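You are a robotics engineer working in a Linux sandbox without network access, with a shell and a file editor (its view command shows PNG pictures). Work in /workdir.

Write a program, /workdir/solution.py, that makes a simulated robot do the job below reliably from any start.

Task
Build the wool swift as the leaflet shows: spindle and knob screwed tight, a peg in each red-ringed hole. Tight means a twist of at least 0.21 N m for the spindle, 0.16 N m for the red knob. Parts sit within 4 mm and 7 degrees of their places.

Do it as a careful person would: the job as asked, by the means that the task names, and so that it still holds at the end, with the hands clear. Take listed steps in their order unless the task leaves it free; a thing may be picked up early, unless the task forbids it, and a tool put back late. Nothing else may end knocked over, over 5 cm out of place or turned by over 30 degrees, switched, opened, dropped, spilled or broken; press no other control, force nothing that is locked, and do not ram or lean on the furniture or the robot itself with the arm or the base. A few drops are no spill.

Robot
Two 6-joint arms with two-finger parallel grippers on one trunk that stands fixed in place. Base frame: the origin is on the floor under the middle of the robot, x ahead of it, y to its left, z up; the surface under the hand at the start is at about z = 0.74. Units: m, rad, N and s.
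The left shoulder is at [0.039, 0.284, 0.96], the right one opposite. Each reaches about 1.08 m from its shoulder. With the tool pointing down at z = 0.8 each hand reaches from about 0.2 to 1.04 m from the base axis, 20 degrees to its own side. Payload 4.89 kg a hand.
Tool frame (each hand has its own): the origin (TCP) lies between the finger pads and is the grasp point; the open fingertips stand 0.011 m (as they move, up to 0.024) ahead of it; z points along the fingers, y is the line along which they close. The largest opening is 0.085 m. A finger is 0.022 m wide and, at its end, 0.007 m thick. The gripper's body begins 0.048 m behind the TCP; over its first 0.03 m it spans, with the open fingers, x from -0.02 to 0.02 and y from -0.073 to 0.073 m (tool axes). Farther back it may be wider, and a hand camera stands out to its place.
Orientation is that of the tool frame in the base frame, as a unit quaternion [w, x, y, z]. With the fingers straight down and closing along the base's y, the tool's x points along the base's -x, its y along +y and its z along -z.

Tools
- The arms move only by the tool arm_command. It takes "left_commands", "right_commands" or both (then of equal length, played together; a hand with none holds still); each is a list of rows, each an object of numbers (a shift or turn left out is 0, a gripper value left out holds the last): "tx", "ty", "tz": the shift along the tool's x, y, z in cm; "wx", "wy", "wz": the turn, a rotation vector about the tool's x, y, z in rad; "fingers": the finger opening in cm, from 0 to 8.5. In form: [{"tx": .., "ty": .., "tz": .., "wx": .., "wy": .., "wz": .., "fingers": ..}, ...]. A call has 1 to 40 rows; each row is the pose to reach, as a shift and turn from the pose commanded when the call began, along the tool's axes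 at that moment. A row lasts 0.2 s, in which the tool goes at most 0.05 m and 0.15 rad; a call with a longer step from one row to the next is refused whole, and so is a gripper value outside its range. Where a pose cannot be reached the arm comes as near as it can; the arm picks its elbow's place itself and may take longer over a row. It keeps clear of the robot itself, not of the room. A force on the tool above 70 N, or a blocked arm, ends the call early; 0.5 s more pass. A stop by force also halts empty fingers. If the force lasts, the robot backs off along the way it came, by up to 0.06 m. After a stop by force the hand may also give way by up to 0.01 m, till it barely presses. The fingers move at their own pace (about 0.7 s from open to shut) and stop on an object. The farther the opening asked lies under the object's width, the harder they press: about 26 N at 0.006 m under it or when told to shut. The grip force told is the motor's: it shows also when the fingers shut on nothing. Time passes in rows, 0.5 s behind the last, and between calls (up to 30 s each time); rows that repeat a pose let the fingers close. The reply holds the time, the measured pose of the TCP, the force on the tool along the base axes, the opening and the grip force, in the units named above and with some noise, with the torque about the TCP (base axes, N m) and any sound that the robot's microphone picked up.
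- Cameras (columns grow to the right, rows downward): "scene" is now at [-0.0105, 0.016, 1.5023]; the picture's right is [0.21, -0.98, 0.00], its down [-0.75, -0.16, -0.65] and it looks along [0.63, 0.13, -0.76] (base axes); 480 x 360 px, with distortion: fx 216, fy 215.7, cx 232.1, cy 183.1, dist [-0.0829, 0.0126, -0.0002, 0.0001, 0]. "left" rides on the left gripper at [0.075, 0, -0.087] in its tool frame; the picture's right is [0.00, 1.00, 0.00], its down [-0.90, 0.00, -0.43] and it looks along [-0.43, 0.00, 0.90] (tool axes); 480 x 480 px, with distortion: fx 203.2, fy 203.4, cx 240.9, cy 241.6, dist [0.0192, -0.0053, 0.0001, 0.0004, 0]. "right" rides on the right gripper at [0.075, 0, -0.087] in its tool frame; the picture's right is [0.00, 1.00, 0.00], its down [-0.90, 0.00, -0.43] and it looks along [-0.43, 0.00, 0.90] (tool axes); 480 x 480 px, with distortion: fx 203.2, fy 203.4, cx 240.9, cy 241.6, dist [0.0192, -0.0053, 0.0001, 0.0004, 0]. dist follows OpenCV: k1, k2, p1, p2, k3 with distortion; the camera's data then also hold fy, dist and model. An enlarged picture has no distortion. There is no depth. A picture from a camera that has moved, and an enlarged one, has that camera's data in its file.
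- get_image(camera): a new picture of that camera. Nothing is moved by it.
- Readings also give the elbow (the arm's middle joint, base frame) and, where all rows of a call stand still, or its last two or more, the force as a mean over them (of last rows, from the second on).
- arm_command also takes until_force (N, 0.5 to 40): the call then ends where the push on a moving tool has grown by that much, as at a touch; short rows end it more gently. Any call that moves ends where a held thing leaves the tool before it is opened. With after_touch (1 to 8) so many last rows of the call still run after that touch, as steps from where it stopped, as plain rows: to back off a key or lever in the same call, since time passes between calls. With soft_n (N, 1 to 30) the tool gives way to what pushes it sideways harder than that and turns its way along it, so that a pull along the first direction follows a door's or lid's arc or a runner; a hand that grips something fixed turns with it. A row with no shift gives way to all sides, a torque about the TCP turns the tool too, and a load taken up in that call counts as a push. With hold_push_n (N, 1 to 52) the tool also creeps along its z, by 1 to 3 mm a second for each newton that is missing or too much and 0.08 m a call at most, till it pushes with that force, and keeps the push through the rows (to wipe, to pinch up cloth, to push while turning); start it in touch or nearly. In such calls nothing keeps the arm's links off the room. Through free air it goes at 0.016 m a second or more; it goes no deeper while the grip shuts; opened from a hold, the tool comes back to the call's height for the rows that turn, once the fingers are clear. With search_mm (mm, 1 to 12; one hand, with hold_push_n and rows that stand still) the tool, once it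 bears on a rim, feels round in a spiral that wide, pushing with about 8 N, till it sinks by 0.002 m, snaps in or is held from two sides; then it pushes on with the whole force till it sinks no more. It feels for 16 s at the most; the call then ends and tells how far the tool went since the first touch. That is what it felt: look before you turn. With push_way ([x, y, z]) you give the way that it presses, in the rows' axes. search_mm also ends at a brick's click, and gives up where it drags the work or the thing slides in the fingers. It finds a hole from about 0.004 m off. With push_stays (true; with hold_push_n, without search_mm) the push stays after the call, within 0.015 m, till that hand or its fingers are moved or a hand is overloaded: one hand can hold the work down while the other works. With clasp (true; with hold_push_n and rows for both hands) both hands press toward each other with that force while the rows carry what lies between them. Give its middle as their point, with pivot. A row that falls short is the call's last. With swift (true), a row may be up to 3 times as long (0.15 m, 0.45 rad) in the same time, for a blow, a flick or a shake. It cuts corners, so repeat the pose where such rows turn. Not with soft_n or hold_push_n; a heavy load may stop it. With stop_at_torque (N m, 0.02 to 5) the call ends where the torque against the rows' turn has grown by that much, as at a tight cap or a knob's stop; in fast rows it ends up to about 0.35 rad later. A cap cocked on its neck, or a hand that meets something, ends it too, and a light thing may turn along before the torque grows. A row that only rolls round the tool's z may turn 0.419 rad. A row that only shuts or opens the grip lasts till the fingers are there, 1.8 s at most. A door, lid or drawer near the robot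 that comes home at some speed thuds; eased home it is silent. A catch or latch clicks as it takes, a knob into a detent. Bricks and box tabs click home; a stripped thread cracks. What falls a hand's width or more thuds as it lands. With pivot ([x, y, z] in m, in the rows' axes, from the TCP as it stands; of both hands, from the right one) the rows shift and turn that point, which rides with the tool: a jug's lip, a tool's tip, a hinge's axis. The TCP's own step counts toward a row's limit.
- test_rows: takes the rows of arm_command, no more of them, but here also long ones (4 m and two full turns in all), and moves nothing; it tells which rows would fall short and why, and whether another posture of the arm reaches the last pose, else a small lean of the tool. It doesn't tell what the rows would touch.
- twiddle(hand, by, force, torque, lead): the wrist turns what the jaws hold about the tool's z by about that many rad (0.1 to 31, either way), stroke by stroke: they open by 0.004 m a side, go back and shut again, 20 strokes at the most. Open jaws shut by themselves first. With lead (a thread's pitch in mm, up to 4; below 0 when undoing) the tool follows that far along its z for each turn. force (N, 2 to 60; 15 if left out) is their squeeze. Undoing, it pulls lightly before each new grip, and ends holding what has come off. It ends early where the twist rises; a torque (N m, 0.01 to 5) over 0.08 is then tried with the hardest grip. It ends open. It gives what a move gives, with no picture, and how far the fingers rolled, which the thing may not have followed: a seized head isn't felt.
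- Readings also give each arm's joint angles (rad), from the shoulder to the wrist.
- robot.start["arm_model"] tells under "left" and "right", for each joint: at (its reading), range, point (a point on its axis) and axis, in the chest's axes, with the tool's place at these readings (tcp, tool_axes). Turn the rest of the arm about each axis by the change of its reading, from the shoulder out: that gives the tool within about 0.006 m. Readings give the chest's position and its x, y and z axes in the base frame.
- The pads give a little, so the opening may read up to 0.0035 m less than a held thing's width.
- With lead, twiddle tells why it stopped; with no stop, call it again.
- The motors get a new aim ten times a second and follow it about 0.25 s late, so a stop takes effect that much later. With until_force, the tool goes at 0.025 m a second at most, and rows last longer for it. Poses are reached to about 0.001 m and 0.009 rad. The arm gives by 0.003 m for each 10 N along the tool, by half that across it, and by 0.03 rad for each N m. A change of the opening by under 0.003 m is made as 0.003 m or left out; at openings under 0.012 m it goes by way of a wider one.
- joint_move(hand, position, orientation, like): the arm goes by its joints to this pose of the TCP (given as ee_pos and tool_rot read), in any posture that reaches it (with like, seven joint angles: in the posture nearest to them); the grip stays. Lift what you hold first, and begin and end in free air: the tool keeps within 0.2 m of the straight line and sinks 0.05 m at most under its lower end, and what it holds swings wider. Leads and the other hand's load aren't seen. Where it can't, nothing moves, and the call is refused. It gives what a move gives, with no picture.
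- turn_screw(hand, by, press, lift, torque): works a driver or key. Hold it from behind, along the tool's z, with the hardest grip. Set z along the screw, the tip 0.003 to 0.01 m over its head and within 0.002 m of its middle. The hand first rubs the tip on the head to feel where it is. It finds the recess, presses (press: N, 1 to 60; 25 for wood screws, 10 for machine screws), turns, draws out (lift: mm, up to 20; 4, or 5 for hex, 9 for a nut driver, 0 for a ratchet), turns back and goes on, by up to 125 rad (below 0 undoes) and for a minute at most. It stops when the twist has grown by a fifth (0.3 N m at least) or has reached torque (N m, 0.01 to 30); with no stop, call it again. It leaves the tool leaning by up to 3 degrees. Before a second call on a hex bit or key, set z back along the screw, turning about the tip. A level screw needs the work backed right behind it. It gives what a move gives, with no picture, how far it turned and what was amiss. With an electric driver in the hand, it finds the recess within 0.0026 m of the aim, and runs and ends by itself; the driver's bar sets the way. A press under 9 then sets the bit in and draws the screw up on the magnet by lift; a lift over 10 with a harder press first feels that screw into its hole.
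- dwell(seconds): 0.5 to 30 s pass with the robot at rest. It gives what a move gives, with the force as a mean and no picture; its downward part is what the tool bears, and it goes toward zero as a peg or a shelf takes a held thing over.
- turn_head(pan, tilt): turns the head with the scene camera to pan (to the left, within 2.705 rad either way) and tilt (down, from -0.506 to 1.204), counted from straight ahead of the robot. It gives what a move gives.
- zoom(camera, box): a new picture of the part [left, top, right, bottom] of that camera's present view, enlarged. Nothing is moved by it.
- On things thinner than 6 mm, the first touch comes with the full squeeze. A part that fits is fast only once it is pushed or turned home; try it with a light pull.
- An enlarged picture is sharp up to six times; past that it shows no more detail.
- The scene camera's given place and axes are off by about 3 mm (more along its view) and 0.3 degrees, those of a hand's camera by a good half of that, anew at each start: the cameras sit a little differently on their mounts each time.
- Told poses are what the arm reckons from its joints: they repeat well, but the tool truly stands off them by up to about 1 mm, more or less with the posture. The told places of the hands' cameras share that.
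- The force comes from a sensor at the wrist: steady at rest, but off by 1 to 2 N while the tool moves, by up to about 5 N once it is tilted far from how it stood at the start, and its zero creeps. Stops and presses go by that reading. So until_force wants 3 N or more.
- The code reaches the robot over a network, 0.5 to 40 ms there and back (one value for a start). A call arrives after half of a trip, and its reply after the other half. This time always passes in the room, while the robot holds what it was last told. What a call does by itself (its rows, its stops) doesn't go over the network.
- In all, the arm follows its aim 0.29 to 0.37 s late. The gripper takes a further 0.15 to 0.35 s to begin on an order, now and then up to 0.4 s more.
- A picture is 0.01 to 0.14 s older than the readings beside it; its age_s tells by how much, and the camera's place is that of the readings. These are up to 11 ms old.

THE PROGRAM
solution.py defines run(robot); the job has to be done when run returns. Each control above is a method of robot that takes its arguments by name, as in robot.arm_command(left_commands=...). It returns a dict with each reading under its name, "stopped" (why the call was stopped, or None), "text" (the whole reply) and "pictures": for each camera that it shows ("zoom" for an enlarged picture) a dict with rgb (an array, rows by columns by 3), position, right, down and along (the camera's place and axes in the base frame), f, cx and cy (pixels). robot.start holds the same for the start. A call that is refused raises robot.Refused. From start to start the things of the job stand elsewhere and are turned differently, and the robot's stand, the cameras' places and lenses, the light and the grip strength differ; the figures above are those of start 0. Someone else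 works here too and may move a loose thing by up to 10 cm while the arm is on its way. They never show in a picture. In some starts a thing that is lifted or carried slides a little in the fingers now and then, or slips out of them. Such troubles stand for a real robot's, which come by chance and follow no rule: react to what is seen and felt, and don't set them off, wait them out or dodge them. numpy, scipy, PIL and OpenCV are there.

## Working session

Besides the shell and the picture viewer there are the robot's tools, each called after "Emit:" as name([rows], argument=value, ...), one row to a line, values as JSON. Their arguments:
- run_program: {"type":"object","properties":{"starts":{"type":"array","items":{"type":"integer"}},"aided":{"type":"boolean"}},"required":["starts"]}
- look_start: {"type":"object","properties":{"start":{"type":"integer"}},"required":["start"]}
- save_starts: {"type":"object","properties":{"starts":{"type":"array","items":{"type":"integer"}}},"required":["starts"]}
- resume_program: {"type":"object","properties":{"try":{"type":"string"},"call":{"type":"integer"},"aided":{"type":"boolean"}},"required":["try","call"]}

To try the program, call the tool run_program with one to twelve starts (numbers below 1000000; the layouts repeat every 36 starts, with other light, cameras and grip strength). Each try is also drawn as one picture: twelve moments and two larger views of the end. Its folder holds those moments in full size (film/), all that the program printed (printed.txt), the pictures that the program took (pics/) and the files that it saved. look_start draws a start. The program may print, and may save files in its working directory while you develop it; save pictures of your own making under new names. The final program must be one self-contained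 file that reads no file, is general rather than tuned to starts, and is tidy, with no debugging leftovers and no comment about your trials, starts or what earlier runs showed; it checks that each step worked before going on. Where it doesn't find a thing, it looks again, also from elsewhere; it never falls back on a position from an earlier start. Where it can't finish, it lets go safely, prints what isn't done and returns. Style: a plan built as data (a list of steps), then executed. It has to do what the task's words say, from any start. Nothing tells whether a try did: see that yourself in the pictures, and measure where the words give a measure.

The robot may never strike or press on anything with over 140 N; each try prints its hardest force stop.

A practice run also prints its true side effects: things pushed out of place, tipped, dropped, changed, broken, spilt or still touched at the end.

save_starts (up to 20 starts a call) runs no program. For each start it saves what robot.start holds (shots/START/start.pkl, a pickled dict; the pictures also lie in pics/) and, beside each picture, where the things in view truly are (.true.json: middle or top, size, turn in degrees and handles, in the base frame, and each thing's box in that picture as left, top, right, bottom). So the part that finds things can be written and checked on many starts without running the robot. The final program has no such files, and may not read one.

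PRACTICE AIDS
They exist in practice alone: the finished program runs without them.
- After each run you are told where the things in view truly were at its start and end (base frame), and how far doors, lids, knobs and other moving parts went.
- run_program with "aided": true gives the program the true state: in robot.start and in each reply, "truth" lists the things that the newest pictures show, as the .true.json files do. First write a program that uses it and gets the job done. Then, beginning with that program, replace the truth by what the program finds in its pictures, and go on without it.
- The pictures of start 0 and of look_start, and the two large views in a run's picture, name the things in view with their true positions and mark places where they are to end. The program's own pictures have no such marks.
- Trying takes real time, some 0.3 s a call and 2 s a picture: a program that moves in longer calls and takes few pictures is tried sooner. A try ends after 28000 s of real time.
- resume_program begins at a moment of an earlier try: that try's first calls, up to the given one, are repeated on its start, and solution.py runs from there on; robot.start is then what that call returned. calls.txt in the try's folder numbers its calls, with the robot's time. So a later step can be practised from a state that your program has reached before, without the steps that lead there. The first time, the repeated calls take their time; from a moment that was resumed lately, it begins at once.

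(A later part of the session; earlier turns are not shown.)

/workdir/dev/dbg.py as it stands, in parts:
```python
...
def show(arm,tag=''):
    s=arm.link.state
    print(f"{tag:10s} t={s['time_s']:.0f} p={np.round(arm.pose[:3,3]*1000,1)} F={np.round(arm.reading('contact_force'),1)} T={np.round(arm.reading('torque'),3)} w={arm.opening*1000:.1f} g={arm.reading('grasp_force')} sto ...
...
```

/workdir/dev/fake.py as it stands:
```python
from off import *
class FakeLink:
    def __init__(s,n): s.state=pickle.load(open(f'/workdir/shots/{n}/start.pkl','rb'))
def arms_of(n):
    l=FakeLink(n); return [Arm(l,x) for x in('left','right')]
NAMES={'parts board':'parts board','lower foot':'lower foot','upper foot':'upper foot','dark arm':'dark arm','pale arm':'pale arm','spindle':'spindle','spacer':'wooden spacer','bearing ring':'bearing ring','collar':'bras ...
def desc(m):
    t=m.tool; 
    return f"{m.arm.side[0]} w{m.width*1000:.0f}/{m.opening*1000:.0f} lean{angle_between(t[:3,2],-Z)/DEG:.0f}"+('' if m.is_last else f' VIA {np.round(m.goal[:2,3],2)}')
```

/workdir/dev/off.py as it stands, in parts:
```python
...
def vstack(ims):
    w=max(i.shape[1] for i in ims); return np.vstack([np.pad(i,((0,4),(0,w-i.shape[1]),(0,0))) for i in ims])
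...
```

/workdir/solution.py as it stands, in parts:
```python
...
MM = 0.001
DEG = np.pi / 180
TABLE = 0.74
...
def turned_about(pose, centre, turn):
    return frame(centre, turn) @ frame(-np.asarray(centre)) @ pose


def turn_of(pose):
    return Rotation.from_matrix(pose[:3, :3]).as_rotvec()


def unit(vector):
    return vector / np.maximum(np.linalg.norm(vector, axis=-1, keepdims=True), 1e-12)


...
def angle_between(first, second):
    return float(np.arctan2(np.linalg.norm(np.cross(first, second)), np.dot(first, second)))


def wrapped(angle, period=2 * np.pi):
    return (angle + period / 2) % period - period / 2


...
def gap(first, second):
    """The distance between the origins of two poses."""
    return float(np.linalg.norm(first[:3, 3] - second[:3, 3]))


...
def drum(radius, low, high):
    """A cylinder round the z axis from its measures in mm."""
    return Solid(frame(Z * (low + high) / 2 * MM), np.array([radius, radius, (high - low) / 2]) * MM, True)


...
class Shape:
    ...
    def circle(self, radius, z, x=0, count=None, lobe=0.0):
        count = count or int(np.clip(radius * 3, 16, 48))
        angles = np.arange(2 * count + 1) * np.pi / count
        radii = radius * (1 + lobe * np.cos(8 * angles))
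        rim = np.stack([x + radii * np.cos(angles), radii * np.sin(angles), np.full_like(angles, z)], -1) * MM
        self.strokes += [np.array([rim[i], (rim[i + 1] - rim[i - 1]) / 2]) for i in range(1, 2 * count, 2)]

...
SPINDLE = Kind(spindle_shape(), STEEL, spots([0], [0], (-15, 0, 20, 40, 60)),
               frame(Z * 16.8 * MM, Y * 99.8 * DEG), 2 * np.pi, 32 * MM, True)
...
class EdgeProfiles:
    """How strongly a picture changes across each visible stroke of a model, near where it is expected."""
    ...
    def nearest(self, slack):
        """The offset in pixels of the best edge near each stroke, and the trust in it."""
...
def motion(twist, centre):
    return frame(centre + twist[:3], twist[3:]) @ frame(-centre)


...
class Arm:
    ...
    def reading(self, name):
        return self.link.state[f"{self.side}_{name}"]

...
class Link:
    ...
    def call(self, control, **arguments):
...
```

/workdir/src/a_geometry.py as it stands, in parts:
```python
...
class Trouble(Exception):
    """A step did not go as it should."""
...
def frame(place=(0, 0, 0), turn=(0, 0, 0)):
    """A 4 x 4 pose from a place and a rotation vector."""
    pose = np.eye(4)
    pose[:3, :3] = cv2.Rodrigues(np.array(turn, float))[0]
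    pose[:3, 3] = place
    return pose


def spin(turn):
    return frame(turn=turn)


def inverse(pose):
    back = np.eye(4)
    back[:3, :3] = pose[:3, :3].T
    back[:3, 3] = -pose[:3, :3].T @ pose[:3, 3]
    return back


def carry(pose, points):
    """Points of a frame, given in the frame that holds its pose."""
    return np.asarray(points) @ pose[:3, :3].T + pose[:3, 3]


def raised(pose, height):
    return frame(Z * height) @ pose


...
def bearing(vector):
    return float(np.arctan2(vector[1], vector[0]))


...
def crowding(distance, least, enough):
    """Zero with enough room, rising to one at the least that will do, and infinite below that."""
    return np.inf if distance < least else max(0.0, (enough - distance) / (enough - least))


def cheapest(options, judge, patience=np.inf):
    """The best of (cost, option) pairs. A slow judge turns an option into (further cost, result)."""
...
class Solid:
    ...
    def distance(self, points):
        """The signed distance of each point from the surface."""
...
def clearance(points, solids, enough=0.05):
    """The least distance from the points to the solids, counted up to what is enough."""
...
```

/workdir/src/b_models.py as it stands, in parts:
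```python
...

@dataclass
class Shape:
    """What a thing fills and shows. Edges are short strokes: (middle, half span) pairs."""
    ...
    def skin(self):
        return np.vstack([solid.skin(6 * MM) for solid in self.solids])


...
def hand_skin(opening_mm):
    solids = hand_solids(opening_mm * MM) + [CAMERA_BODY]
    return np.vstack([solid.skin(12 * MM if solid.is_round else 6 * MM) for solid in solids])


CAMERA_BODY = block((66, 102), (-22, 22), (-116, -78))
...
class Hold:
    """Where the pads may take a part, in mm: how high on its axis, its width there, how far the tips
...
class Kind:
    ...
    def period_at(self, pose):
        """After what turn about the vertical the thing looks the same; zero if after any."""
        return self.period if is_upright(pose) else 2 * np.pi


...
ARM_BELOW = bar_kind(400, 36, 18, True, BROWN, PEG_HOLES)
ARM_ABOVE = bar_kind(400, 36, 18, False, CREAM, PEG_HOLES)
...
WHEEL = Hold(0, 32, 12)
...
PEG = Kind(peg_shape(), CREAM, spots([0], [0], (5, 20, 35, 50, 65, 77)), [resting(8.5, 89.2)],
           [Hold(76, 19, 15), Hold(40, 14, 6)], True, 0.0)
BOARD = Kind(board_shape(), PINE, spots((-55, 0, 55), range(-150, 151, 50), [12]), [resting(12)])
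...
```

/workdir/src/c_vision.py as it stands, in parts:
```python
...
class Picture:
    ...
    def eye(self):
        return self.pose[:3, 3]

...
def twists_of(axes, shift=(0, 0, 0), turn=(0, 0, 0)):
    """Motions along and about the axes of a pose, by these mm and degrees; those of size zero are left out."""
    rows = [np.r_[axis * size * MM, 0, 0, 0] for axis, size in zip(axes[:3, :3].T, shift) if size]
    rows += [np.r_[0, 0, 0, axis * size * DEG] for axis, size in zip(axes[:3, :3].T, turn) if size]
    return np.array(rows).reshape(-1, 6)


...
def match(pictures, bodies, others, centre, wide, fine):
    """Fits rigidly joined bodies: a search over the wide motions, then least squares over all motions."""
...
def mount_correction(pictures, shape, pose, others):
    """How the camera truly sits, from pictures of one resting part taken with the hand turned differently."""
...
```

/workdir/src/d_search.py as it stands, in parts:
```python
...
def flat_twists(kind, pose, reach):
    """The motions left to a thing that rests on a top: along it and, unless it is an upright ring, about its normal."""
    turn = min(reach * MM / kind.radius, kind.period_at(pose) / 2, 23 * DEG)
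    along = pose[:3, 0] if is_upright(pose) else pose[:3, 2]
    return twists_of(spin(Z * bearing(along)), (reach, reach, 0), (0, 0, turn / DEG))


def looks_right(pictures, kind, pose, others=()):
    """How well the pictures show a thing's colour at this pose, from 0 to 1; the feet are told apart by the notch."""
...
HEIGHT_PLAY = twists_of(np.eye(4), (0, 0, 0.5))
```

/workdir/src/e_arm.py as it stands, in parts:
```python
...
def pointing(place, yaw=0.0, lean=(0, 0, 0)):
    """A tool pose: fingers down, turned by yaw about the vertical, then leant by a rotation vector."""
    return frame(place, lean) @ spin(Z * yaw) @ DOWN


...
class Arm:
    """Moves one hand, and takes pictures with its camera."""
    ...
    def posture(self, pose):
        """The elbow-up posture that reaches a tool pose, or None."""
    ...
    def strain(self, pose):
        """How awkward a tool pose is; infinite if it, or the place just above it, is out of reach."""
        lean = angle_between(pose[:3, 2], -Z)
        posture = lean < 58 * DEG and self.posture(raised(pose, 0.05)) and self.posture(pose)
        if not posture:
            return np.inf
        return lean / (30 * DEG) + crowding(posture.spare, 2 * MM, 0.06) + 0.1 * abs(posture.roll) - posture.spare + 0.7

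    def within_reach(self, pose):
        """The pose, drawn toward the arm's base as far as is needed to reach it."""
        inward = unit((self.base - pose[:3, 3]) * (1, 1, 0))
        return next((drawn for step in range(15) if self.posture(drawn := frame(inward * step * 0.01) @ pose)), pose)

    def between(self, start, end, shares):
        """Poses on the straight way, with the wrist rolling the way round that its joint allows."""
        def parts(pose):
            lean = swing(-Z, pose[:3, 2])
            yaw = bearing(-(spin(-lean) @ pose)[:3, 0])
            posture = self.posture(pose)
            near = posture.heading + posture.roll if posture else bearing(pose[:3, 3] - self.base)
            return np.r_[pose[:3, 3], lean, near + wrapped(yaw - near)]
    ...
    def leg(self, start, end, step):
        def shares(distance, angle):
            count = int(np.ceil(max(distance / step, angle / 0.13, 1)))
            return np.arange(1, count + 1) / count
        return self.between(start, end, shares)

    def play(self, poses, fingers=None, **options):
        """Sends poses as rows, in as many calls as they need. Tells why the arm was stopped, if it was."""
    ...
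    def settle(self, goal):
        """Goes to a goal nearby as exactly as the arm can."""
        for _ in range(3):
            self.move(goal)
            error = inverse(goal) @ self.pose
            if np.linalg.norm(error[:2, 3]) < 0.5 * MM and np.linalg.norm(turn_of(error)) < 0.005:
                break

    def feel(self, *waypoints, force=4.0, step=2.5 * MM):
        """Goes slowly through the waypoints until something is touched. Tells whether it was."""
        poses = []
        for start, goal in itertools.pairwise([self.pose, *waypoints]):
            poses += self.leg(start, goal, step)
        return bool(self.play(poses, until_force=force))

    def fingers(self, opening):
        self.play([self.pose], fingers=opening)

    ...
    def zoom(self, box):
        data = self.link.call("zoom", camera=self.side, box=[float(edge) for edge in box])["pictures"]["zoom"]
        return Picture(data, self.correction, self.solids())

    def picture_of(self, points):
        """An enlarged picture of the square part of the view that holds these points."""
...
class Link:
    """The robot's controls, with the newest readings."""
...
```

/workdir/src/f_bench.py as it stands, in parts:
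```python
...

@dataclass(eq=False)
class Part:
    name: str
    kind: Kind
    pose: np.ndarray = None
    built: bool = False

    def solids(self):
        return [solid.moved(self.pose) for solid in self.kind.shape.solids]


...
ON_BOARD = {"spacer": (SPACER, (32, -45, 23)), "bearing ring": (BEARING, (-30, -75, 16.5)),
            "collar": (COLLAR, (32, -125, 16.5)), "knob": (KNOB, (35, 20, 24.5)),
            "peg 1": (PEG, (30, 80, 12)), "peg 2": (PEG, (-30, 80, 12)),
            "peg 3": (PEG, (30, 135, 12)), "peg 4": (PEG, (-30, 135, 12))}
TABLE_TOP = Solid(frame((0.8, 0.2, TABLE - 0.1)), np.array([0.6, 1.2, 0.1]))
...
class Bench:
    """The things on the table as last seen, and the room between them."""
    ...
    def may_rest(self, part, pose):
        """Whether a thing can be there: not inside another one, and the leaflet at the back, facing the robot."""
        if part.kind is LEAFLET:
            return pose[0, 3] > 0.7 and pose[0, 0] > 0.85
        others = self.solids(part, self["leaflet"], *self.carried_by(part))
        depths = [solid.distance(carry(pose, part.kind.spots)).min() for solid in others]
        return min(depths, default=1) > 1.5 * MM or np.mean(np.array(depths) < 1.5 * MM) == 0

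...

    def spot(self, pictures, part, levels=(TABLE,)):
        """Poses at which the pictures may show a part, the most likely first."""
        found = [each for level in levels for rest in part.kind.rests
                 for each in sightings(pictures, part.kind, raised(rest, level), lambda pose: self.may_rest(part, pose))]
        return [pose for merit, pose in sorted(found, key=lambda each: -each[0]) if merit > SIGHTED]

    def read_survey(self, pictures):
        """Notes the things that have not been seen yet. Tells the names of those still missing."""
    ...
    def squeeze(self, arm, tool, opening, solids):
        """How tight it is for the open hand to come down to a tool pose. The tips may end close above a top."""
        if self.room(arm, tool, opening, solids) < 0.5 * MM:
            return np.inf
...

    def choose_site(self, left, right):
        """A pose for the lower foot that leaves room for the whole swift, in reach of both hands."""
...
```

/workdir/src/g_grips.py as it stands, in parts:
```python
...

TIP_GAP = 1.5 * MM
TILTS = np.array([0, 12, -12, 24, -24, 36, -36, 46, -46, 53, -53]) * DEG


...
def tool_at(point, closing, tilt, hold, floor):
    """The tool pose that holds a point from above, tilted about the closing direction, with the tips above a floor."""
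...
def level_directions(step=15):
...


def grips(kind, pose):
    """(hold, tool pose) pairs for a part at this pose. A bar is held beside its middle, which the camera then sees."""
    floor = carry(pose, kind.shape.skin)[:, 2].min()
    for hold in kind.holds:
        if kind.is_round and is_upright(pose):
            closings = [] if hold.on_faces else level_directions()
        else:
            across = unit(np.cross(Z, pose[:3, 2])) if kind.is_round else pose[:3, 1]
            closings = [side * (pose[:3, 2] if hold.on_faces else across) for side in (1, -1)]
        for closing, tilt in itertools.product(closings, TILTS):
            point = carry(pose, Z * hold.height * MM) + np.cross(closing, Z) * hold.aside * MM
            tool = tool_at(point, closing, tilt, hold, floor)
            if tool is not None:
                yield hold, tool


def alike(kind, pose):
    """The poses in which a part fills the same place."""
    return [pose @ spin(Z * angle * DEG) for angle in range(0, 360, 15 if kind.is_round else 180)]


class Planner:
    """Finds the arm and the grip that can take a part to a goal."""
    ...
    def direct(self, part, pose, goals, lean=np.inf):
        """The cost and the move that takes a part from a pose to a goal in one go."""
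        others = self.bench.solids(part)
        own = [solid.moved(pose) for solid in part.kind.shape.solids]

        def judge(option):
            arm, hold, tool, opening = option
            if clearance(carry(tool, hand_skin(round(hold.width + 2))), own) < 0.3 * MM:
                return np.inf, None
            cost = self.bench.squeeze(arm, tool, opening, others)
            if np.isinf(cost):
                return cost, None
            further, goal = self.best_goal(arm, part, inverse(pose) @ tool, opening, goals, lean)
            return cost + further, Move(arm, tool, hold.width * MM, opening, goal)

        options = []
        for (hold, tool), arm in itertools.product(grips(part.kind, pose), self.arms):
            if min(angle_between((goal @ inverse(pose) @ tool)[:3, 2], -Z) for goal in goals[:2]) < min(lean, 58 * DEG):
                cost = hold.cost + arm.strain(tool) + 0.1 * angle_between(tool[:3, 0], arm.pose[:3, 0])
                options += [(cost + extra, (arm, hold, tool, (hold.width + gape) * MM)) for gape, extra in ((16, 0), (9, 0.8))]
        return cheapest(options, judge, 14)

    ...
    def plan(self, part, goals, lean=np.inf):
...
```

```bash
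cd /workdir; python3 - <<'E'
p='src/f_bench.py'; s=open(p).read()
a=s.index('        others = self.solids(part, self["leaflet"]'); b=s.index('    def spot(')
s=s[:a]+'''        points = carry(pose, part.kind.spots)
        inside = [solid.distance(points) < 1.5 * MM for solid in self.solids(self["leaflet"], *self.riding_on(part))]
        return np.mean(np.any(inside, 0)) < 0.3

    def riding_on(self, part):
        """A part and all that goes with it when it is moved."""
        if part.kind is BOARD:
            kit = [self[name] for name in ON_BOARD if self[name].pose is not None and not self[name].built]
            return [part] + [each for each in kit if part.pose is not None and clearance(
                carry(each.pose, each.kind.shape.skin), part.solids()) < 2 * MM]
        return [other for other in self.parts.values() if other is part or (other.built and part.built)]

    def shift(self, part, moved):
        """Notes that a part has moved. When the swift's arms spin, its feet stay."""
        spins = part.built and part.kind in (ARM_BELOW, ARM_ABOVE)
        axis = self["spindle"].pose[:3, 3] if spins else None
        for other in self.riding_on(part):
            stays = spins and other.kind not in (ARM_BELOW, ARM_ABOVE, PEG)
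            other.pose = (frame(carry(moved, axis) - axis) if stays else moved) @ other.pose

'''+s[b:]
s=s.replace('''    built: bool = False

''','''    built: bool = False
    lost_at: np.ndarray = None

''',1)
open(p,'w').write(s)
p='src/b_models.py'; s=open(p).read()
s=s.replace('@dataclass\nclass Kind:','@dataclass(eq=False)\nclass Kind:')
open(p,'w').write(s)
E
cat > src/h_moves.py <<'E'


# ---------------------------------------------------------------- moving about and looking

# Rounds of views over the table: hand, x, y, yaw and outward lean in degrees.
SURVEYS = ((("left", 0.5, 0.5, 0, 0), ("left", 0.8, 0.5, 0, 10), ("right", 0.5, -0.15, 0, 0), ("right", 0.8, -0.15, 0, 10)),
           (("right", 0.62, -0.3, 90, 0), ("right", 0.8, -0.05, 0, 20), ("right", 0.5, 0.1, 0, 0),
            ("left", 0.75, 0.2, 0, 10), ("left", 0.62, 0.65, -90, 0)))
HIGH = 1.06
MATCHED = 0.5


class Mover:
    """Takes the hands over the table without touching anything, and keeps track of the things on it."""

    def __init__(self, robot):
        self.link = Link(robot)
        self.left, self.right = self.arms = [Arm(self.link, side) for side in ("left", "right")]
        self.bench = Bench()
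        self.holder = None

    def obstacles(self, arm):
        other = self.right if arm is self.left else self.left
        return self.bench.solids(arm.held) + other.solids() + [CAMERA_BODY.moved(other.pose)]

    def travel(self, arm, goal, fingers=None):
        """Rises, crosses and comes down to the goal, on the lowest way that is clear."""
        for other in self.arms:
            if other not in (arm, self.holder):
                self.park(other)
        self.cross(arm, goal, fingers)

    def park(self, arm):
        goal = pointing((0.4, 0.65 * arm.outward, HIGH))
        if gap(arm.pose, goal) > 0.02:
            self.cross(arm, goal)

    def cross(self, arm, goal, fingers=None):
        start, solids = arm.pose, self.obstacles(arm)
        opening = max(arm.opening, fingers or 0)

        def room(pose):
            least = self.bench.room(arm, pose, opening, solids)
            if arm.held:
                least = min(least, clearance(carry(pose @ arm.grasp, arm.held.kind.shape.skin[::2]), solids + [TABLE_TOP]))
            return least

        def judge(way):
            cost = 0.0
            for first, second in itertools.pairwise(way):
                for pose in arm.leg(first, second, 0.02):
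                    cost = max(cost, 3 * crowding(room(pose), 4 * MM, 25 * MM))
                    if np.isinf(cost):
                        return cost, None
            ends = arm.leg(start, way[0], 0.02)[1:] + arm.leg(goal, way[-1], 0.02)[1:]
            return cost if all(room(pose) > 0 for pose in ends) else np.inf, way

        options = []
        for rise in (0, 0.025, 0.05, 0.08, 0.12, 0.17, 0.24):
            height = max(start[2, 3], goal[2, 3]) + rise
            first, last = (arm.within_reach(raised(pose, height - pose[2, 3])) for pose in (start, goal))
            middle = arm.between(first, last, [0.5])[0]
            nearer = pointing((min(middle[0, 3], 0.6), *middle[1:3, 3]), bearing(-middle[:3, 0]))
            options += [(rise / 0.1, [first, last]), (rise / 0.1 + 1, [first, nearer, last])]
        way = cheapest(options, judge)[1]
        if way is None:
            raise Trouble(f"no clear way for the {arm.side} arm")
        arm.move(*way, goal, fingers=fingers)

    def overview(self, views):
        """Wide pictures from high above the table."""
        pictures = []
        for side, x, y, yaw, lean in views:
            arm = getattr(self, side)
            self.travel(arm, arm.within_reach(pointing((x, y, HIGH), yaw * DEG, -Y * lean * DEG)), fingers=85 * MM)
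            pictures += [arm.zoom(box) for box in ((0, 25, 245, 270), (235, 25, 480, 270))]
        return pictures

    def whereabouts(self, part):
        """Guesses at where a part is: where it was, then what a look from above that place and the surveys show."""
        if part.pose is not None:
            part.lost_at = part.pose[:3, 3]
            yield part.pose
        print(f"Looking for the {part.name}.")
        x, y = np.clip(part.lost_at[:2], (0.45, -0.4), (0.82, 0.8))
        board = self.bench["parts board"]
        for views in ((("left" if y > 0.1 else "right", x, y, 0, 5),), *SURVEYS):
            part.pose = None
            pictures = self.overview(views)
            levels = (TABLE, board.pose[2, 3] + 12 * MM) if part.kind.is_round else (TABLE,)
            yield from self.bench.spot(pictures, part, levels)[:2]
        part.pose = None

    def close_up(self, arm, focus, radius):
        """A picture of the surroundings of a point and of the near parts of what the hand holds."""
        points = focus + radius * np.array(level_directions(45))
        if arm.held:
            load = carry(arm.load, arm.held.kind.shape.skin)
            points = np.vstack([points, load[np.linalg.norm((load - focus)[:, :2], axis=-1) < radius] + Z * 8 * MM])
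        return arm.picture_of(points)

    def track(self, picture, parts, centre, reach=8, turn=None):
        """Fits resting parts that move as one to a picture. Tells whether they were there."""
        first = parts[0]
        wide = flat_twists(first.kind, first.pose, reach)
        if turn:
            wide = np.vstack([wide[:2], twists_of(np.eye(4), turn=(0, 0, turn))])
        others = self.bench.solids(*parts)
        found = match([picture], [(part.kind.shape, part.pose) for part in parts], others, centre, wide, HEIGHT_PLAY)
        moved = raised(found.motion, centre[2] - carry(found.motion, centre)[2])
        right = first.built or looks_right([picture], first.kind, moved @ first.pose, others) > 0.3
        if found.support < MATCHED or not right:
            return False
        self.bench.shift(first, moved)
        return True

    def sees(self, arm, part, reach=8):
        """Looks at a resting part, and notes exactly where it is if it is there."""
        centre = part.pose[:3, 3]
        middle = carry(part.pose, part.kind.spots).mean(0)
        picture = self.close_up(arm, middle, min(part.kind.radius, 0.09) + 2 * reach * MM)
        return self.track(picture, [part], centre, reach)

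    def check_grasp(self, arm, picture):
        """Notes how the held part sits in the fingers, as it may have slid."""
        part, best = arm.held, None
        for shift, turn in (((2, 0, 2), (0, 2, 0)), ((9, 0, 9), (0, 14, 0))):
            found = match([picture], [(part.kind.shape, arm.load)], self.bench.solids(part), carry(arm.pose, Z * 15 * MM),
                          twists_of(arm.pose, shift, turn), twists_of(arm.pose, (0, 0.3, 0), (0.2, 0, 0.2)))
            if best is None or found.support > best.support + 0.08:
                best = found
            if best.support > 0.75:
                break
        if best.support < 0.4:
            raise Trouble(f"the {part.name} is not seen in the fingers")
        arm.grasp = inverse(arm.pose) @ best.motion @ arm.load
        part.pose = arm.load
E
cat > src/i_builder.py <<'E'


# ---------------------------------------------------------------- handling the parts

@dataclass
class Seat:
    """Where a part belongs, in mm and degrees: on which part and where in its frame, how far it sinks
    from the first touch, how far it is then screwed down, and which further parts show the place."""
    on: str
    place: tuple
    yaw: float = 0.0
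    depth: float = 0.0
    thread: float = 0.0
    marks: tuple = ()


LEAD = 1.25


class Builder(Mover):
    """The skills that the plan's steps are made of."""

    def __init__(self, robot):
        super().__init__(robot)
        self.planner = Planner(self.bench, self.arms)
        self.first_views = []

    def take(self, part, goals, lean=np.inf):
        """Finds a part and picks it up. Tells the move that the grip was chosen for."""
        for part.pose in self.whereabouts(part):
            move = self.planner.plan(part, goals(), lean)
            self.travel(move.arm, raised(move.tool, 0.05), move.opening)
            seen_at = part.pose
            if not self.sees(move.arm, part):
                continue
            if gap(part.pose, seen_at) > 1 * MM or part.kind.period_at(part.pose) > 1:
                move = self.planner.plan(part, goals(), lean)
                self.travel(move.arm, raised(move.tool, 0.03), move.opening)
            if self.grip(part, move):
                return move
        raise Trouble(f"the {part.name} was not found")

    def grip(self, part, move):
        """Comes down on a part, shuts the fingers and lifts it. Tells whether it was still there."""
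        arm, planned = move.arm, inverse(move.tool) @ part.pose
        if arm.feel(move.tool, step=4 * MM) and gap(arm.pose, move.tool) > 3 * MM or not self.sees(arm, part, 4):
            arm.move(raised(move.tool, 0.05))
            return False
        arm.fingers(0)
        if abs(arm.opening - move.width) > 3.5 * MM:
            raise Trouble(f"the fingers did not shut on the {part.name} as they should")
        offset = (inverse(arm.pose) @ part.pose - planned)[:3, 3]
        arm.held, arm.grasp, arm.width = part, frame(offset * (1, 0, 1)) @ planned, move.width
        arm.move(raised(arm.pose, 0.035), step=0.008)
        self.still_holding(arm)
        return True

    def still_holding(self, arm):
        if arm.opening < arm.width - 4 * MM:
            raise Trouble(f"the {arm.held.name} slipped out of the fingers")
        arm.held.pose = arm.load

    def fetch(self, part, goals, lean=np.inf):
        """Picks a part up with a grip that suits its goal, setting it down and taking it anew if need be."""
        for _ in range(3):
            move = self.take(part, goals, lean)
            if move.is_last:
                return move
            self.lay(move.arm, move.goal, move.opening)
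        raise Trouble(f"no good grip on the {part.name} was found")

    def lay(self, arm, goal, opening):
        """Sets the held part down on the table."""
        self.travel(arm, raised(goal, 0.03) @ inverse(arm.grasp))
        self.still_holding(arm)
        self.check_grasp(arm, self.close_up(arm, goal[:3, 3], 0.07))
        arm.feel(raised(goal, 0.012) @ inverse(arm.grasp), raised(goal, -0.008) @ inverse(arm.grasp))
        self.still_holding(arm)
        if arm.load[2, 3] - goal[2, 3] > 5 * MM:
            raise Trouble(f"something is in the way of the {arm.held.name}")
        arm.held.pose = raised(arm.load, goal[2, 3] - arm.load[2, 3])
        self.let_go(arm, opening)

    def let_go(self, arm, opening):
        """Opens the fingers and rises until they are clear of the part and of the spindle."""
        arm.fingers(opening)
        arm.held = None
        place = arm.pose[:3, 3]
        tops = [carry(part.pose, part.kind.shape.skin) for part in self.bench.parts.values() if part.pose is not None]
        tops = np.vstack(tops)
        top = tops[np.linalg.norm((tops - place)[:, :2], axis=-1) < 0.045, 2].max(initial=TABLE)
        arm.move(arm.within_reach(raised(arm.pose, max(top + 0.05 - place[2], 0.03))), step=0.015)

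    def seat_pose(self, seat):
        return self.bench[seat.on].pose @ frame(np.array(seat.place) * MM, Z * seat.yaw * DEG)

    def find_seat(self, arm, seat):
        """Looks at a seat, and notes exactly where it is. Tells the picture."""
        marks = [self.bench[name] for name in (seat.on, *seat.marks)]
        centre = marks[0].pose[:3, 3]
        picture = self.close_up(arm, np.r_[self.seat_pose(seat)[:2, 3], centre[2]], 0.065)
        if arm.held:
            self.still_holding(arm)
            self.check_grasp(arm, picture)
        if not (self.track(picture, marks, centre, 4, 2) or self.track(picture, marks, centre, 12, 12)):
            raise Trouble(f"the {seat.on} is not where it was")
        return picture

    def insert(self, arm, seat, turn):
        """Lowers the held part into its seat, looking again and feeling round where it catches."""
        def tool(height):
            return raised(self.seat_pose(seat) @ turn, (seat.thread + height) * MM) @ inverse(arm.grasp)

        def is_in():
            self.still_holding(arm)
            return arm.pose[2, 3] - tool(0)[2, 3] < min(2.5, seat.depth / 2) * MM

        self.travel(arm, tool(seat.depth + 14))
        for attempt in range(4):
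            self.find_seat(arm, seat)
            arm.settle(tool(seat.depth + 5))
            for force in (4, 8):
                arm.feel(tool(-4), force=force, step=2 * MM)
                if is_in():
                    return
            if attempt:
                arm.play([arm.pose], hold_push_n=6, search_mm=4, push_way=(-arm.pose[2, :3]).tolist())
                if is_in():
                    return
            arm.move(raised(arm.pose, tool(seat.depth + 14)[2, 3] - arm.pose[2, 3]), step=0.005)
        raise Trouble(f"the {arm.held.name} does not go in")

    # ------------------------------------------------------------ the steps

    def survey(self):
        for views in SURVEYS:
            self.first_views += self.overview(views)
            missing = self.bench.read_survey(self.first_views)
            if not missing:
                return
        raise Trouble(f"not found: {', '.join(missing)}")

    def found(self, name):
        """Lays the first part at a site with room for the whole swift."""
        part = self.bench[name]
        move = self.fetch(part, lambda: alike(part.kind, self.bench.choose_site(self.left, self.right)))
        self.lay(move.arm, move.goal, move.opening)
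        if not self.sees(move.arm, part):
            raise Trouble(f"the {name} does not lie where it was put")
        part.built = True

    def calibrate(self, name):
        """Finds how each hand's camera sits, from views of one part with the wrist rolled differently."""
        part = self.bench[name]
        for arm in sorted(self.arms, key=lambda each: gap(each.pose, part.pose)):
            above = pointing(part.pose[:3, 3] + Z * 0.085)
            above = above @ spin(-Z * arm.posture(above).roll)
            pictures = []
            for roll in (-135, -45, 45, 135):
                self.travel(arm, above @ spin(Z * roll * DEG), fingers=85 * MM)
                pictures.append(self.close_up(arm, part.pose[:3, 3], 0.11))
            arm.correction = mount_correction(pictures, part.kind.shape, part.pose, self.bench.solids(part))
        self.sees(arm, part)

    def fit(self, name, seat):
        """Puts a part in its seat, and checks that it stays there."""
        part = self.bench[name]
        move = self.fetch(part, lambda: alike(part.kind, raised(self.seat_pose(seat), seat.thread * MM)))
        arm, turn = move.arm, inverse(raised(self.seat_pose(seat), seat.thread * MM)) @ move.goal
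        self.insert(arm, seat, turn)
        self.let_go(arm, move.opening)
        picture = self.find_seat(arm, seat)
        goal = part.pose = raised(self.seat_pose(seat) @ turn, seat.thread * MM)
        if not self.track(picture, [part], goal[:3, 3], 4) or gap(part.pose, goal) > 2.5 * MM:
            raise Trouble(f"the {name} does not sit in its place")
        part.pose, part.built = goal, True
E
cat > src/j_plan.py <<'E'


# ---------------------------------------------------------------- the plan

FEET = ("lower foot",)
STACK = ("lower foot", "spindle")
PLAN = [
    ("find the parts", Builder.survey),
    ("lay the lower foot, notch up", Builder.found, "lower foot"),
    ("check the cameras", Builder.calibrate, "lower foot"),
    ("lay the upper foot across it", Builder.fit, "upper foot", Seat("lower foot", (0, 0, 0), 90, 13)),
    ("stand the spindle in the feet", Builder.fit, "spindle", Seat("upper foot", (0, 0, 20), 0, 13.5, 7.5, FEET)),
]


def run(robot):
    builder = Builder(robot)
    for words, skill, *arguments in PLAN:
        skill(builder, *arguments)
        print(f"Done: {words}.")
E
cat > dev/m11.py <<'E'
from fake import *
for s in map(int,sys.argv[1:]):
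    poses,front,site=pickle.load(open(f'/tmp/b{s}.pkl','rb'))
    b=Bench(); b.front=front
    for n,p in poses.items(): b[n].pose=p
    arms=arms_of(s); P=Planner(b,arms); o=[]
    seats=[('lower foot',(0,0,0),0),('upper foot',(0,0,0),90),('spindle',(0,0,27.5),0),('spacer',(0,0,38),0),('bearing ring',(0,0,53.5),0),('dark arm',(0,0,67),45),('pale arm',(0,0,67),135),('collar',(0,0,80.5),0),('knob',(0,0,97.5),0)]+[(f'peg {i+1}',(150*np.cos(a),150*np.sin(a),76),0) for i,a in enumerate(np.array([45,225,135,315])*DEG)]
    t0=time.time(); slow=0
    for n,pl,yaw in seats:
        part=b[n]; goal=site@frame(np.array(pl)*MM,Z*yaw*DEG); d=[]
        for k in range(3):
            t1=time.time()
            try: m=P.plan(part,alike(part.kind,goal))
            except Trouble as e: d.append('FAIL'); part.pose=goal; break
            slow=max(slow,time.time()-t1)
            d.append(desc(m)); part.pose=m.goal
            if m.is_last: break
        if n=='spindle': part.pose=raised(part.pose,-0.0075)
        o.append(n[:3]+' '+' > '.join(d))
    print(s,' | '.join(o),f'{time.time()-t0:.0f}s max {slow:.0f}')
E
cd dev; python3 m11.py 1 2 3 4 5 6 8 10 12 14 16 17
```

```text
1 low l w45/61 lean0 | upp l w45/61 lean0 | spi r w8/24 lean46 | spa r w38/54 lean0 | bea l w42/58 lean0 | dar l w36/52 lean0 | pal l w36/52 lean0 | col r w26/42 lean0 | kno r w33/49 lean0 | peg r w19/35 lean0 | peg r w19/35 lean0 | peg r w19/35 lean0 | peg r w19/35 lean0 7s max 1
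2 low l w45/61 lean0 | upp l w45/61 lean0 | spi r w32/48 lean0 VIA [0.66 0.  ] > l w8/24 lean46 | spa r w38/54 lean0 | bea r w42/58 lean0 | dar l w36/52 lean0 | pal l w36/52 lean0 | col r w26/42 lean0 | kno r w33/49 lean0 | peg r w19/35 lean0 | peg r w19/35 lean0 | peg r w19/35 lean0 | peg r w19/35 lean0 14s max 7
3 low l w45/61 lean0 | upp l w45/61 lean0 | spi l w8/24 lean46 | spa r w38/54 lean0 | bea r w42/58 lean0 | dar l w36/52 lean0 | pal l w36/52 lean0 | col r w26/42 lean0 | kno r w33/49 lean0 | peg r w19/35 lean0 | peg r w19/35 lean0 | peg r w19/35 lean0 | peg r w19/35 lean0 7s max 1
4 low l w45/61 lean0 | upp l w45/61 lean0 | spi l w8/24 lean53 | spa r w38/54 lean0 | bea r w42/58 lean0 | dar l w36/52 lean0 | pal l w36/52 lean0 | col r w26/42 lean0 | kno r w33/49 lean0 | peg r w19/35 lean0 | peg r w19/35 lean0 | peg r w19/35 lean0 | peg r w19/35 lean0 7s max 1
5 low l w45/61 lean0 | upp l w45/61 lean0 | spi r w8/24 lean46 | spa r w38/54 lean0 | bea r w42/58 lean0 | dar l w36/52 lean0 | pal l w36/52 lean0 | col r w26/42 lean0 | kno r w33/49 lean0 | peg r w19/35 lean0 | peg r w19/35 lean0 | peg r w19/35 lean12 | peg r w19/35 lean12 7s max 1
6 low l w45/61 lean0 | upp l w45/61 lean0 | spi r w32/48 lean12 VIA [0.71 0.05] > l w8/24 lean46 | spa r w38/54 lean0 | bea r w42/58 lean0 | dar l w36/52 lean0 | pal l w36/52 lean0 | col r w26/42 lean0 | kno r w33/49 lean0 | peg r w19/35 lean0 | peg r w19/35 lean0 | peg r w19/35 lean0 | peg r w19/35 lean0 15s max 8
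8 low l w45/61 lean0 | upp l w45/61 lean0 | spi r w14/30 lean15 VIA [ 0.45 -0.05] > l w8/24 lean53 | spa r w38/54 lean0 | bea l w42/58 lean0 | dar l w36/52 lean0 | pal l w36/52 lean0 | col r w26/42 lean0 | kno r w33/49 lean0 | peg r w19/35 lean0 | peg r w19/35 lean0 | peg r w19/35 lean0 | peg r w19/35 lean0 22s max 14
10 low l w45/61 lean0 | upp l w45/61 lean0 | spi r w32/48 lean0 VIA [ 0.66 -0.05] > l w8/24 lean46 | spa r w38/54 lean0 | bea r w42/58 lean0 | dar l w36/52 lean0 | pal l w36/52 lean0 | col r w26/42 lean0 | kno r w33/49 lean0 | peg r w19/35 lean0 | peg r w19/35 lean0 | peg r w19/35 lean0 | peg r w19/35 lean0 16s max 9
12 low l w45/61 lean0 | upp l w45/61 lean0 | spi l w8/24 lean46 | spa l w38/54 lean0 | bea l w42/58 lean0 | dar l w36/52 lean0 | pal l w36/52 lean0 | col l w26/42 lean0 | kno l w33/49 lean0 | peg r w19/35 lean0 | peg r w19/35 lean0 | peg r w19/35 lean0 | peg l w19/35 lean0 8s max 1
14 low l w45/61 lean0 | upp l w45/61 lean0 | spi l w8/24 lean53 | spa r w38/54 lean0 | bea r w42/58 lean0 | dar l w36/52 lean0 | pal l w36/52 lean0 | col r w26/42 lean0 | kno r w33/49 lean0 | peg r w19/35 lean0 | peg r w19/35 lean0 | peg r w19/35 lean0 | peg r w19/35 lean0 7s max 1
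16 low l w45/61 lean0 | upp l w45/61 lean0 | spi r w8/24 lean12 VIA [0.71 0.05] > l w8/24 lean46 | spa r w38/54 lean0 | bea r w42/58 lean0 | dar l w36/52 lean0 | pal l w36/52 lean0 | col r w26/42 lean0 | kno r w33/49 lean0 | peg r w19/35 lean0 | peg r w19/35 lean0 | peg r w19/35 lean0 | peg r w19/35 lean0 17s max 9
17 low l w45/61 lean0 | upp l w45/61 lean0 | spi r w8/24 lean46 | spa l w38/54 lean0 | bea l w42/58 lean0 | dar l w36/52 lean0 | pal l w36/52 lean0 | col l w26/42 lean0 | kno l w33/49 lean0 | peg l w19/35 lean0 | peg r w19/35 lean0 | peg r w19/35 lean0 | peg l w19/35 lean0 8s max 1
```

```bash
cd /workdir; python3 - <<'E'
p='src/g_grips.py'; s=open(p).read()
s=s.replace('''def grips(kind, pose):
    """(hold, tool pose) pairs for a part at this pose. A bar is held beside its middle, which the camera then sees."""
    floor = carry(pose, kind.shape.skin)[:, 2].min()
    for hold in kind.holds:
''','''def grips(kind, pose, holds=None, floor=None):
    """(hold, tool pose) pairs for a part at this pose. A bar is held beside its middle, which the camera then sees."""
    floor = floor or carry(pose, kind.shape.skin)[:, 2].min()
    for hold in holds or kind.holds:
''')
s=s.replace('''def alike(''','''def shuts_freely(kind, pose, hold, tool):
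    """Whether nothing but the pads meets the part when the fingers shut."""
    own = [solid.moved(pose) for solid in kind.shape.solids]
    return clearance(carry(tool, hand_skin(round(hold.width + 2))), own) > 0.3 * MM


def alike(''')
s=s.replace('''        own = [solid.moved(pose) for solid in part.kind.shape.solids]

        def judge(option):
            arm, hold, tool, opening = option
            if clearance(carry(tool, hand_skin(round(hold.width + 2))), own) < 0.3 * MM:
''','''
        def judge(option):
            arm, hold, tool, opening = option
            if not shuts_freely(part.kind, pose, hold, tool):
''')
s+='''
    def steadying(self, arm, feet, opening):
        """A tool pose on the end of a foot that leans away and leaves the room over the spindle to the other hand."""
        solids = self.bench.solids() + [drum(110, 120, 400).moved(feet[0].pose)]
        options = []
        for foot, side, flip, tilt in itertools.product(feet, (1, -1), (1, -1), (28, 38, 48)):
            outward = side * foot.pose[:3, 0]
            tool = tool_at(foot.pose[:3, 3] + outward * 0.105, flip * np.cross(Z, outward), flip * tilt * DEG, FOOT_END, TABLE)
            options.append((arm.strain(tool) + 3 * (1 - outward[1] * arm.outward), tool))
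        tool = cheapest(options, lambda tool: (self.bench.squeeze(arm, tool, opening, solids), tool))[1]
        if tool is None:
            raise Trouble("there is no room to hold the feet")
        return tool

    def turning(self, arm, part, hold, floor, opening, stroke, others):
        """A tool pose on an upright part from which the hand can turn it clockwise by a stroke."""
        def judge(tool):
            if not shuts_freely(part.kind, part.pose, hold, tool):
                return np.inf, None
            return max(self.bench.squeeze(arm, pose, opening, others) for pose in swept(tool)), tool

        def swept(tool):
            return [turned_about(tool, part.pose[:3, 3], -Z * angle) for angle in np.linspace(0, stroke, 4)]

        away = unit(arm.base * (0, 1, 0))
        options = [(max(map(arm.strain, swept(tool))) + 2 * swept(tool)[1][:3, 2] @ away, tool)
                   for _, tool in grips(part.kind, part.pose, [hold], floor)]
        tool = cheapest(options, judge, 10)[1]
        if tool is None:
            raise Trouble(f"there is no room to turn the {part.name}")
        return tool
'''
s=s.replace('''TIP_GAP = 1.5 * MM
''','''TIP_GAP = 1.5 * MM
FOOT_END = Hold(0, 45, 6)
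''')
open(p,'w').write(s)

p='src/i_builder.py'; s=open(p).read()
s=s.replace('''LEAD = 1.25
''','''@dataclass
class Screwing:
    """How a part is screwed down: where it is held to spin it and to tighten it, how high its underside
    is on its axis in mm, and the twist in N m that makes it tight."""
    spin_hold: Hold
    tight_hold: Hold
    underside: float
    twist: float


LEAD = 1.25
STROKE = 65 * DEG
''')
s=s.replace('''    # ------------------------------------------------------------ the steps
''','''    def steady(self):
        """The left hand takes the end of a foot, so that the swift cannot turn along."""
        arm, feet, opening = self.left, [self.bench["lower foot"], self.bench["upper foot"]], 59 * MM
        self.travel(arm, raised(self.planner.steadying(arm, feet, opening), 0.05), opening)
        if not self.track(self.close_up(arm, feet[0].pose[:3, 3], 0.11), feet, feet[0].pose[:3, 3]):
            raise Trouble("the feet are not where they were")
        tool = self.planner.steadying(arm, feet, opening)
        self.travel(arm, raised(tool, 0.035))
        self.holder = arm
        self.clasp(arm, tool, FOOT_END, "foot")

    def clasp(self, arm, tool, hold, name):
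        """Comes down on a part that stays where it is, and shuts the fingers."""
        arm.settle(raised(tool, 0.03))
        if arm.feel(tool, step=3 * MM) and gap(arm.pose, tool) > 3 * MM:
            raise Trouble(f"the {arm.side} hand met something on its way to the {name}")
        arm.fingers(0)
        if abs(arm.opening - hold.width * MM) > 3.5 * MM:
            raise Trouble(f"the fingers did not shut on the {name} as they should")

    def clasp_to_turn(self, part, seat, hold, underside):
        """The right hand takes a screwed part. Tells the opening that lets go of it."""
        arm, opening = self.right, (hold.width + 14) * MM

        def tool():
            others = [solid for solid in self.obstacles(arm) if solid.distance(part.pose[:3, 3]) > 0.05]
            return self.planner.turning(arm, part, hold, part.pose[2, 3] + underside * MM, opening, STROKE,
                                        others + self.bench.solids(part))

        top = carry(part.pose, part.kind.shape.skin)[:, 2].max()
        above = tool()
        self.travel(arm, raised(above, top + 0.04 - above[2, 3]), opening)
        before = part.pose
        self.find_seat(arm, seat)
        self.clasp(arm, frame(part.pose[:3, 3] - before[:3, 3]) @ above, hold, part.name)
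        return opening

    def spin_down(self, turns):
        """Spins the part in the right hand's fingers with a light grip, until the twist rises or the turns are done."""
        left = turns * 2 * np.pi
        while left > 0.2:
            reply = self.link.call("twiddle", hand="right", by=min(left, 30.0), force=15, lead=LEAD)
            if reply["stopped"] or reply["fingers rolled"] < min(left, 30.0) - 0.5:
                return
            left -= 30.0

    def tighten(self, part, twist):
        """Turns the gripped part by one slow stroke. Tells whether it took the twist."""
        arm = self.right

        def torque():
            self.link.call("dwell", seconds=0.5)
            return (arm.reading("torque") + np.cross(arm.pose[:3, 3] - part.pose[:3, 3], arm.reading("contact_force")))[2]

        start, slack = arm.pose, torque()
        poses = [turned_about(start, part.pose[:3, 3], -Z * angle) for angle in np.linspace(0, STROKE, 40)[1:]]
        stopped = arm.play(poses, stop_at_torque=twist)
        print("twist", torque() - slack, stopped)
        return bool(stopped)

    # ------------------------------------------------------------ the steps
''')
s+='''
    def screw(self, name, seat, how):
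        """Screws a part down and tightens it, while the other hand holds the feet."""
        part = self.bench[name]
        self.steady()
        for turns in (seat.thread / LEAD + 0.6, 1.5, 3):
            opening = self.clasp_to_turn(part, seat, how.spin_hold, how.underside)
            self.spin_down(turns)
            part.pose = self.seat_pose(seat)
            self.let_go(self.right, opening)
            opening = self.clasp_to_turn(part, seat, how.tight_hold, how.underside)
            is_tight = self.tighten(part, how.twist * 1.6)
            self.let_go(self.right, opening)
            if is_tight:
                break
        else:
            raise Trouble(f"the {name} does not get tight")
        self.let_go(self.holder, 59 * MM)
        self.holder = None
'''
open(p,'w').write(s)
E
cat > src/j_plan.py <<'E'


# ---------------------------------------------------------------- the plan

BASE = ("upper foot", "spindle")
SPINDLE_SEAT = Seat("upper foot", (0, 0, 20), 0, 13.5, 7.5, ("lower foot",))
PLAN = [
    ("find the parts", Builder.survey),
    ("lay the lower foot, notch up", Builder.found, "lower foot"),
    ("check the cameras", Builder.calibrate, "lower foot"),
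    ("lay the upper foot across it", Builder.fit, "upper foot", Seat("lower foot", (0, 0, 0), 90, 13)),
    ("stand the spindle in the feet", Builder.fit, "spindle", SPINDLE_SEAT),
    ("screw the spindle tight", Builder.screw, "spindle", SPINDLE_SEAT, Screwing(Hold(30, 8, 12), WHEEL, -5.5, 0.21)),
    ("slide on the wooden spacer", Builder.fit, "spacer", Seat("lower foot", (0, 0, 38), 0, 71, 0, BASE)),
    ("slide on the bearing ring", Builder.fit, "bearing ring", Seat("lower foot", (0, 0, 53.5), 0, 49, 0, BASE)),
    ("slide on the dark arm, notch up", Builder.fit, "dark arm", Seat("lower foot", (0, 0, 67), 45, 40, 0, BASE)),
    ("lay the pale arm across it", Builder.fit, "pale arm", Seat("dark arm", (0, 0, 0), 90, 31, 0, ("spindle",))),
    ("slide on the brass collar", Builder.fit, "collar", Seat("pale arm", (0, 0, 13.5), 0, 22, 0, ("dark arm", "spindle"))),
]


def run(robot):
    builder = Builder(robot)
    for words, skill, *arguments in PLAN:
        skill(builder, *arguments)
        print(f"Done: {words}.")
E
cat > dev/trace.py <<'E'


# ---- development tracing
import pickle,traceback,time
np.set_printoptions(precision=4,suppress=True,linewidth=200)
LOG=open('log.txt','w'); _D={'n':0,'link':None,'calls':0,'b':None}
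def log(*a):
    l=_D['link']; LOG.write(f"[{_D['calls']} {l.state['time_s'] if l else 0:.0f}s] "+' '.join(map(str,a))+'\n'); LOG.flush()
def print(*a): log('>>',*a)
def mm(v): return '('+' '.join(f'{x*1000:.1f}' for x in np.atleast_1d(v))+')'
def dg(v): return '('+' '.join(f'{x/DEG:.1f}' for x in np.atleast_1d(v))+')'
TN={'spacer':'wooden spacer','collar':'brass collar','knob':'red knob'}
def terr(part,pose=None):
    pose=part.pose if pose is None else pose
    T=[t for t in _D['link'].state.get('truth') or [] if t['name']==TN.get(part.name,part.name.split(' ')[0] if part.kind is PEG else part.name)]
    if not T or pose is None: return ''
    c=carry(pose,Z*(0.025 if part.kind is SPINDLE else 0.0345 if part.kind is PEG else 0))
    t=min(T,key=lambda t:np.linalg.norm(c-t['centre']))
    return 'err'+mm(c-t['centre'])+(f" yaw{wrapped(bearing(pose[:3,0])-t['yaw']*DEG,np.pi)/DEG:.1f}" if not part.kind.is_round else '')+(f" tilt{t['tilt']}" if t['tilt'] else '')
def wrap(cls,name):
    def deco(f):
        g=getattr(cls,name); setattr(cls,name,lambda *a,**k:f(g,*a,**k))
    return deco
@wrap(Link,'call')
def _(g,s,control,**k):
    _D['link']=s; r=g(s,control,**k); _D['calls']+=1
    if r.get('stopped') and 'changed by as much' not in r['stopped']: log('  STOP',control,r['stopped'][:150])
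    for line in r['text'].split('\n'):
        if 'sound' in line or 'heard' in line or 'thud' in line or 'crack' in line: log('  SOUND',line[:150])
    if control=='twiddle': log('  twiddle',round(k['by'],1),r['text'].split('head pan')[1][22:].replace('\n',' | ')[:200],'z',r['right_ee_pos'][2])
    return r
_match=match; LAST=[]
def match(pictures,bodies,others,centre,wide,fine):
    f=_match(pictures,bodies,others,centre,wide,fine); LAST.append((f,bodies,others,centre)); return f
def overlay(picture,tag):
    if not hasattr(picture,'ov'):
        picture.ov=np.ascontiguousarray(cv2.resize((np.clip(picture.rgb,0,1)*255).astype(np.uint8),None,fx=1.5,fy=1.5,interpolation=cv2.INTER_CUBIC)[:,:,::-1]); _D['n']+=1; picture.fn=f"ov{_D['n']:03d}.jpg"; picture.ty=0
    f,bodies,others,centre=max(LAST,key=lambda e:e[0].support)
    v=EdgeProfiles(picture,[(s,f.motion@p) for s,p in bodies],others,MM)
    if len(v.points):
        off,tr=v.nearest(0.3*MM)
        for px,t in zip(v.pixels,tr): cv2.circle(picture.ov,tuple(np.rint(((px+0.5)*1.5-0.5)*8).astype(int).tolist()),10,(0,255,0) if t>0.25 else (0,0,255),-1,cv2.LINE_AA,3)
    picture.ty+=18; cv2.putText(picture.ov,f'{tag} {f.support:.2f}',(4,picture.ty+10),0,0.55,(255,0,255),2); cv2.imwrite(picture.fn,picture.ov,[1,85]); return picture.fn[:-4]
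@wrap(Mover,'track')
def _(g,s,picture,parts,centre,*a,**k):
    LAST.clear(); r=g(s,picture,parts,centre,*a,**k); f=LAST[-1][0]
    log('  track',overlay(picture,parts[0].name),parts[0].name,'OK' if r else 'NO',f'{f.support:.2f}/{f.strokes}',mm(carry(f.motion,centre)-centre),dg(turn_of(f.motion)[2]),terr(parts[0]),'' if r else f'colour {looks_right([picture],parts[0].kind,f.motion@parts[0].pose,s.bench.solids(*parts)):.2f}'); return r
@wrap(Mover,'check_grasp')
def _(g,s,arm,picture):
    LAST.clear(); before=arm.grasp
    try: g(s,arm,picture)
    finally: log('  grasp',overlay(picture,'held'),arm.held.name,*[f'{e[0].support:.2f}/{e[0].strokes}' for e in LAST],mm((arm.grasp-before)[:3,3]),dg(turn_of(arm.grasp@inverse(before))),terr(arm.held,arm.load))
@wrap(Arm,'feel')
def _(g,s,*w,**k):
    r=g(s,*w,**k); log('  feel',s.side[0],k.get('force',4),'hit' if r else 'free',mm((s.pose-w[-1])[:3,3]),'F',s.reading('contact_force')); return r
@wrap(Arm,'settle')
def _(g,s,goal):
    c=_D['calls']; g(s,goal); e=inverse(goal)@s.pose
    if _D['calls']-c>1: log('  settle',_D['calls']-c,mm(e[:3,3]),dg(turn_of(e)))
@wrap(Arm,'fingers')
def _(g,s,o):
    g(s,o)
    if o==0: log('  shut',s.side[0],mm(s.opening),s.reading('grasp_force'))
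@wrap(Planner,'plan')
def _(g,s,part,*a):
    m=g(s,part,*a); log('  plan',part.name,f"{m.arm.side[0]} w{m.width*1000:.0f}/{m.opening*1000:.0f} lean{angle_between(m.tool[:3,2],-Z)/DEG:.0f} yaw{bearing(-m.tool[:3,0])/DEG:.0f}",np.round(part.pose[:3,3],3),'' if m.is_last else f'VIA {np.round(m.goal[:2,3],2)}'); return m
_mc=mount_correction
def mount_correction(*a):
    c=_mc(*a); log('  mount',mm(c[:3,3]),np.round(turn_of(c)/DEG,2)); return c
@wrap(Builder,'__init__')
def _(g,s,robot):
    g(s,robot); _D['b']=s
_print=print
def print(*a):
    _print(*a); b=_D['b']
    if b and str(a[0]).startswith('Done'):
        pickle.dump(dict(parts={n:(p.pose,p.built) for n,p in b.bench.parts.items()},front=b.bench.front,corr=[x.correction for x in b.arms],start={k:v for k,v in b.link.robot.start.items() if k!='truth'},calls=_D['calls'],words=a[0]),open(f"state{_D['calls']}.pkl",'wb'))
_run=run
def run(robot):
    try: _run(robot)
    except Exception:
        log('CRASH',traceback.format_exc()[-900:])
    import builtins; builtins.print(open('log.txt').read().strip().split('\n')[-1][:200])
E
cat > dev/mk.sh <<'E'
#!/bin/bash
cd /workdir; cat src/*.py dev/trace.py "$@" > solution.py; python3 -c "import ast;ast.parse(open('solution.py').read())"
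E
chmod +x dev/mk.sh; dev/mk.sh
```

```text
(no output)
```

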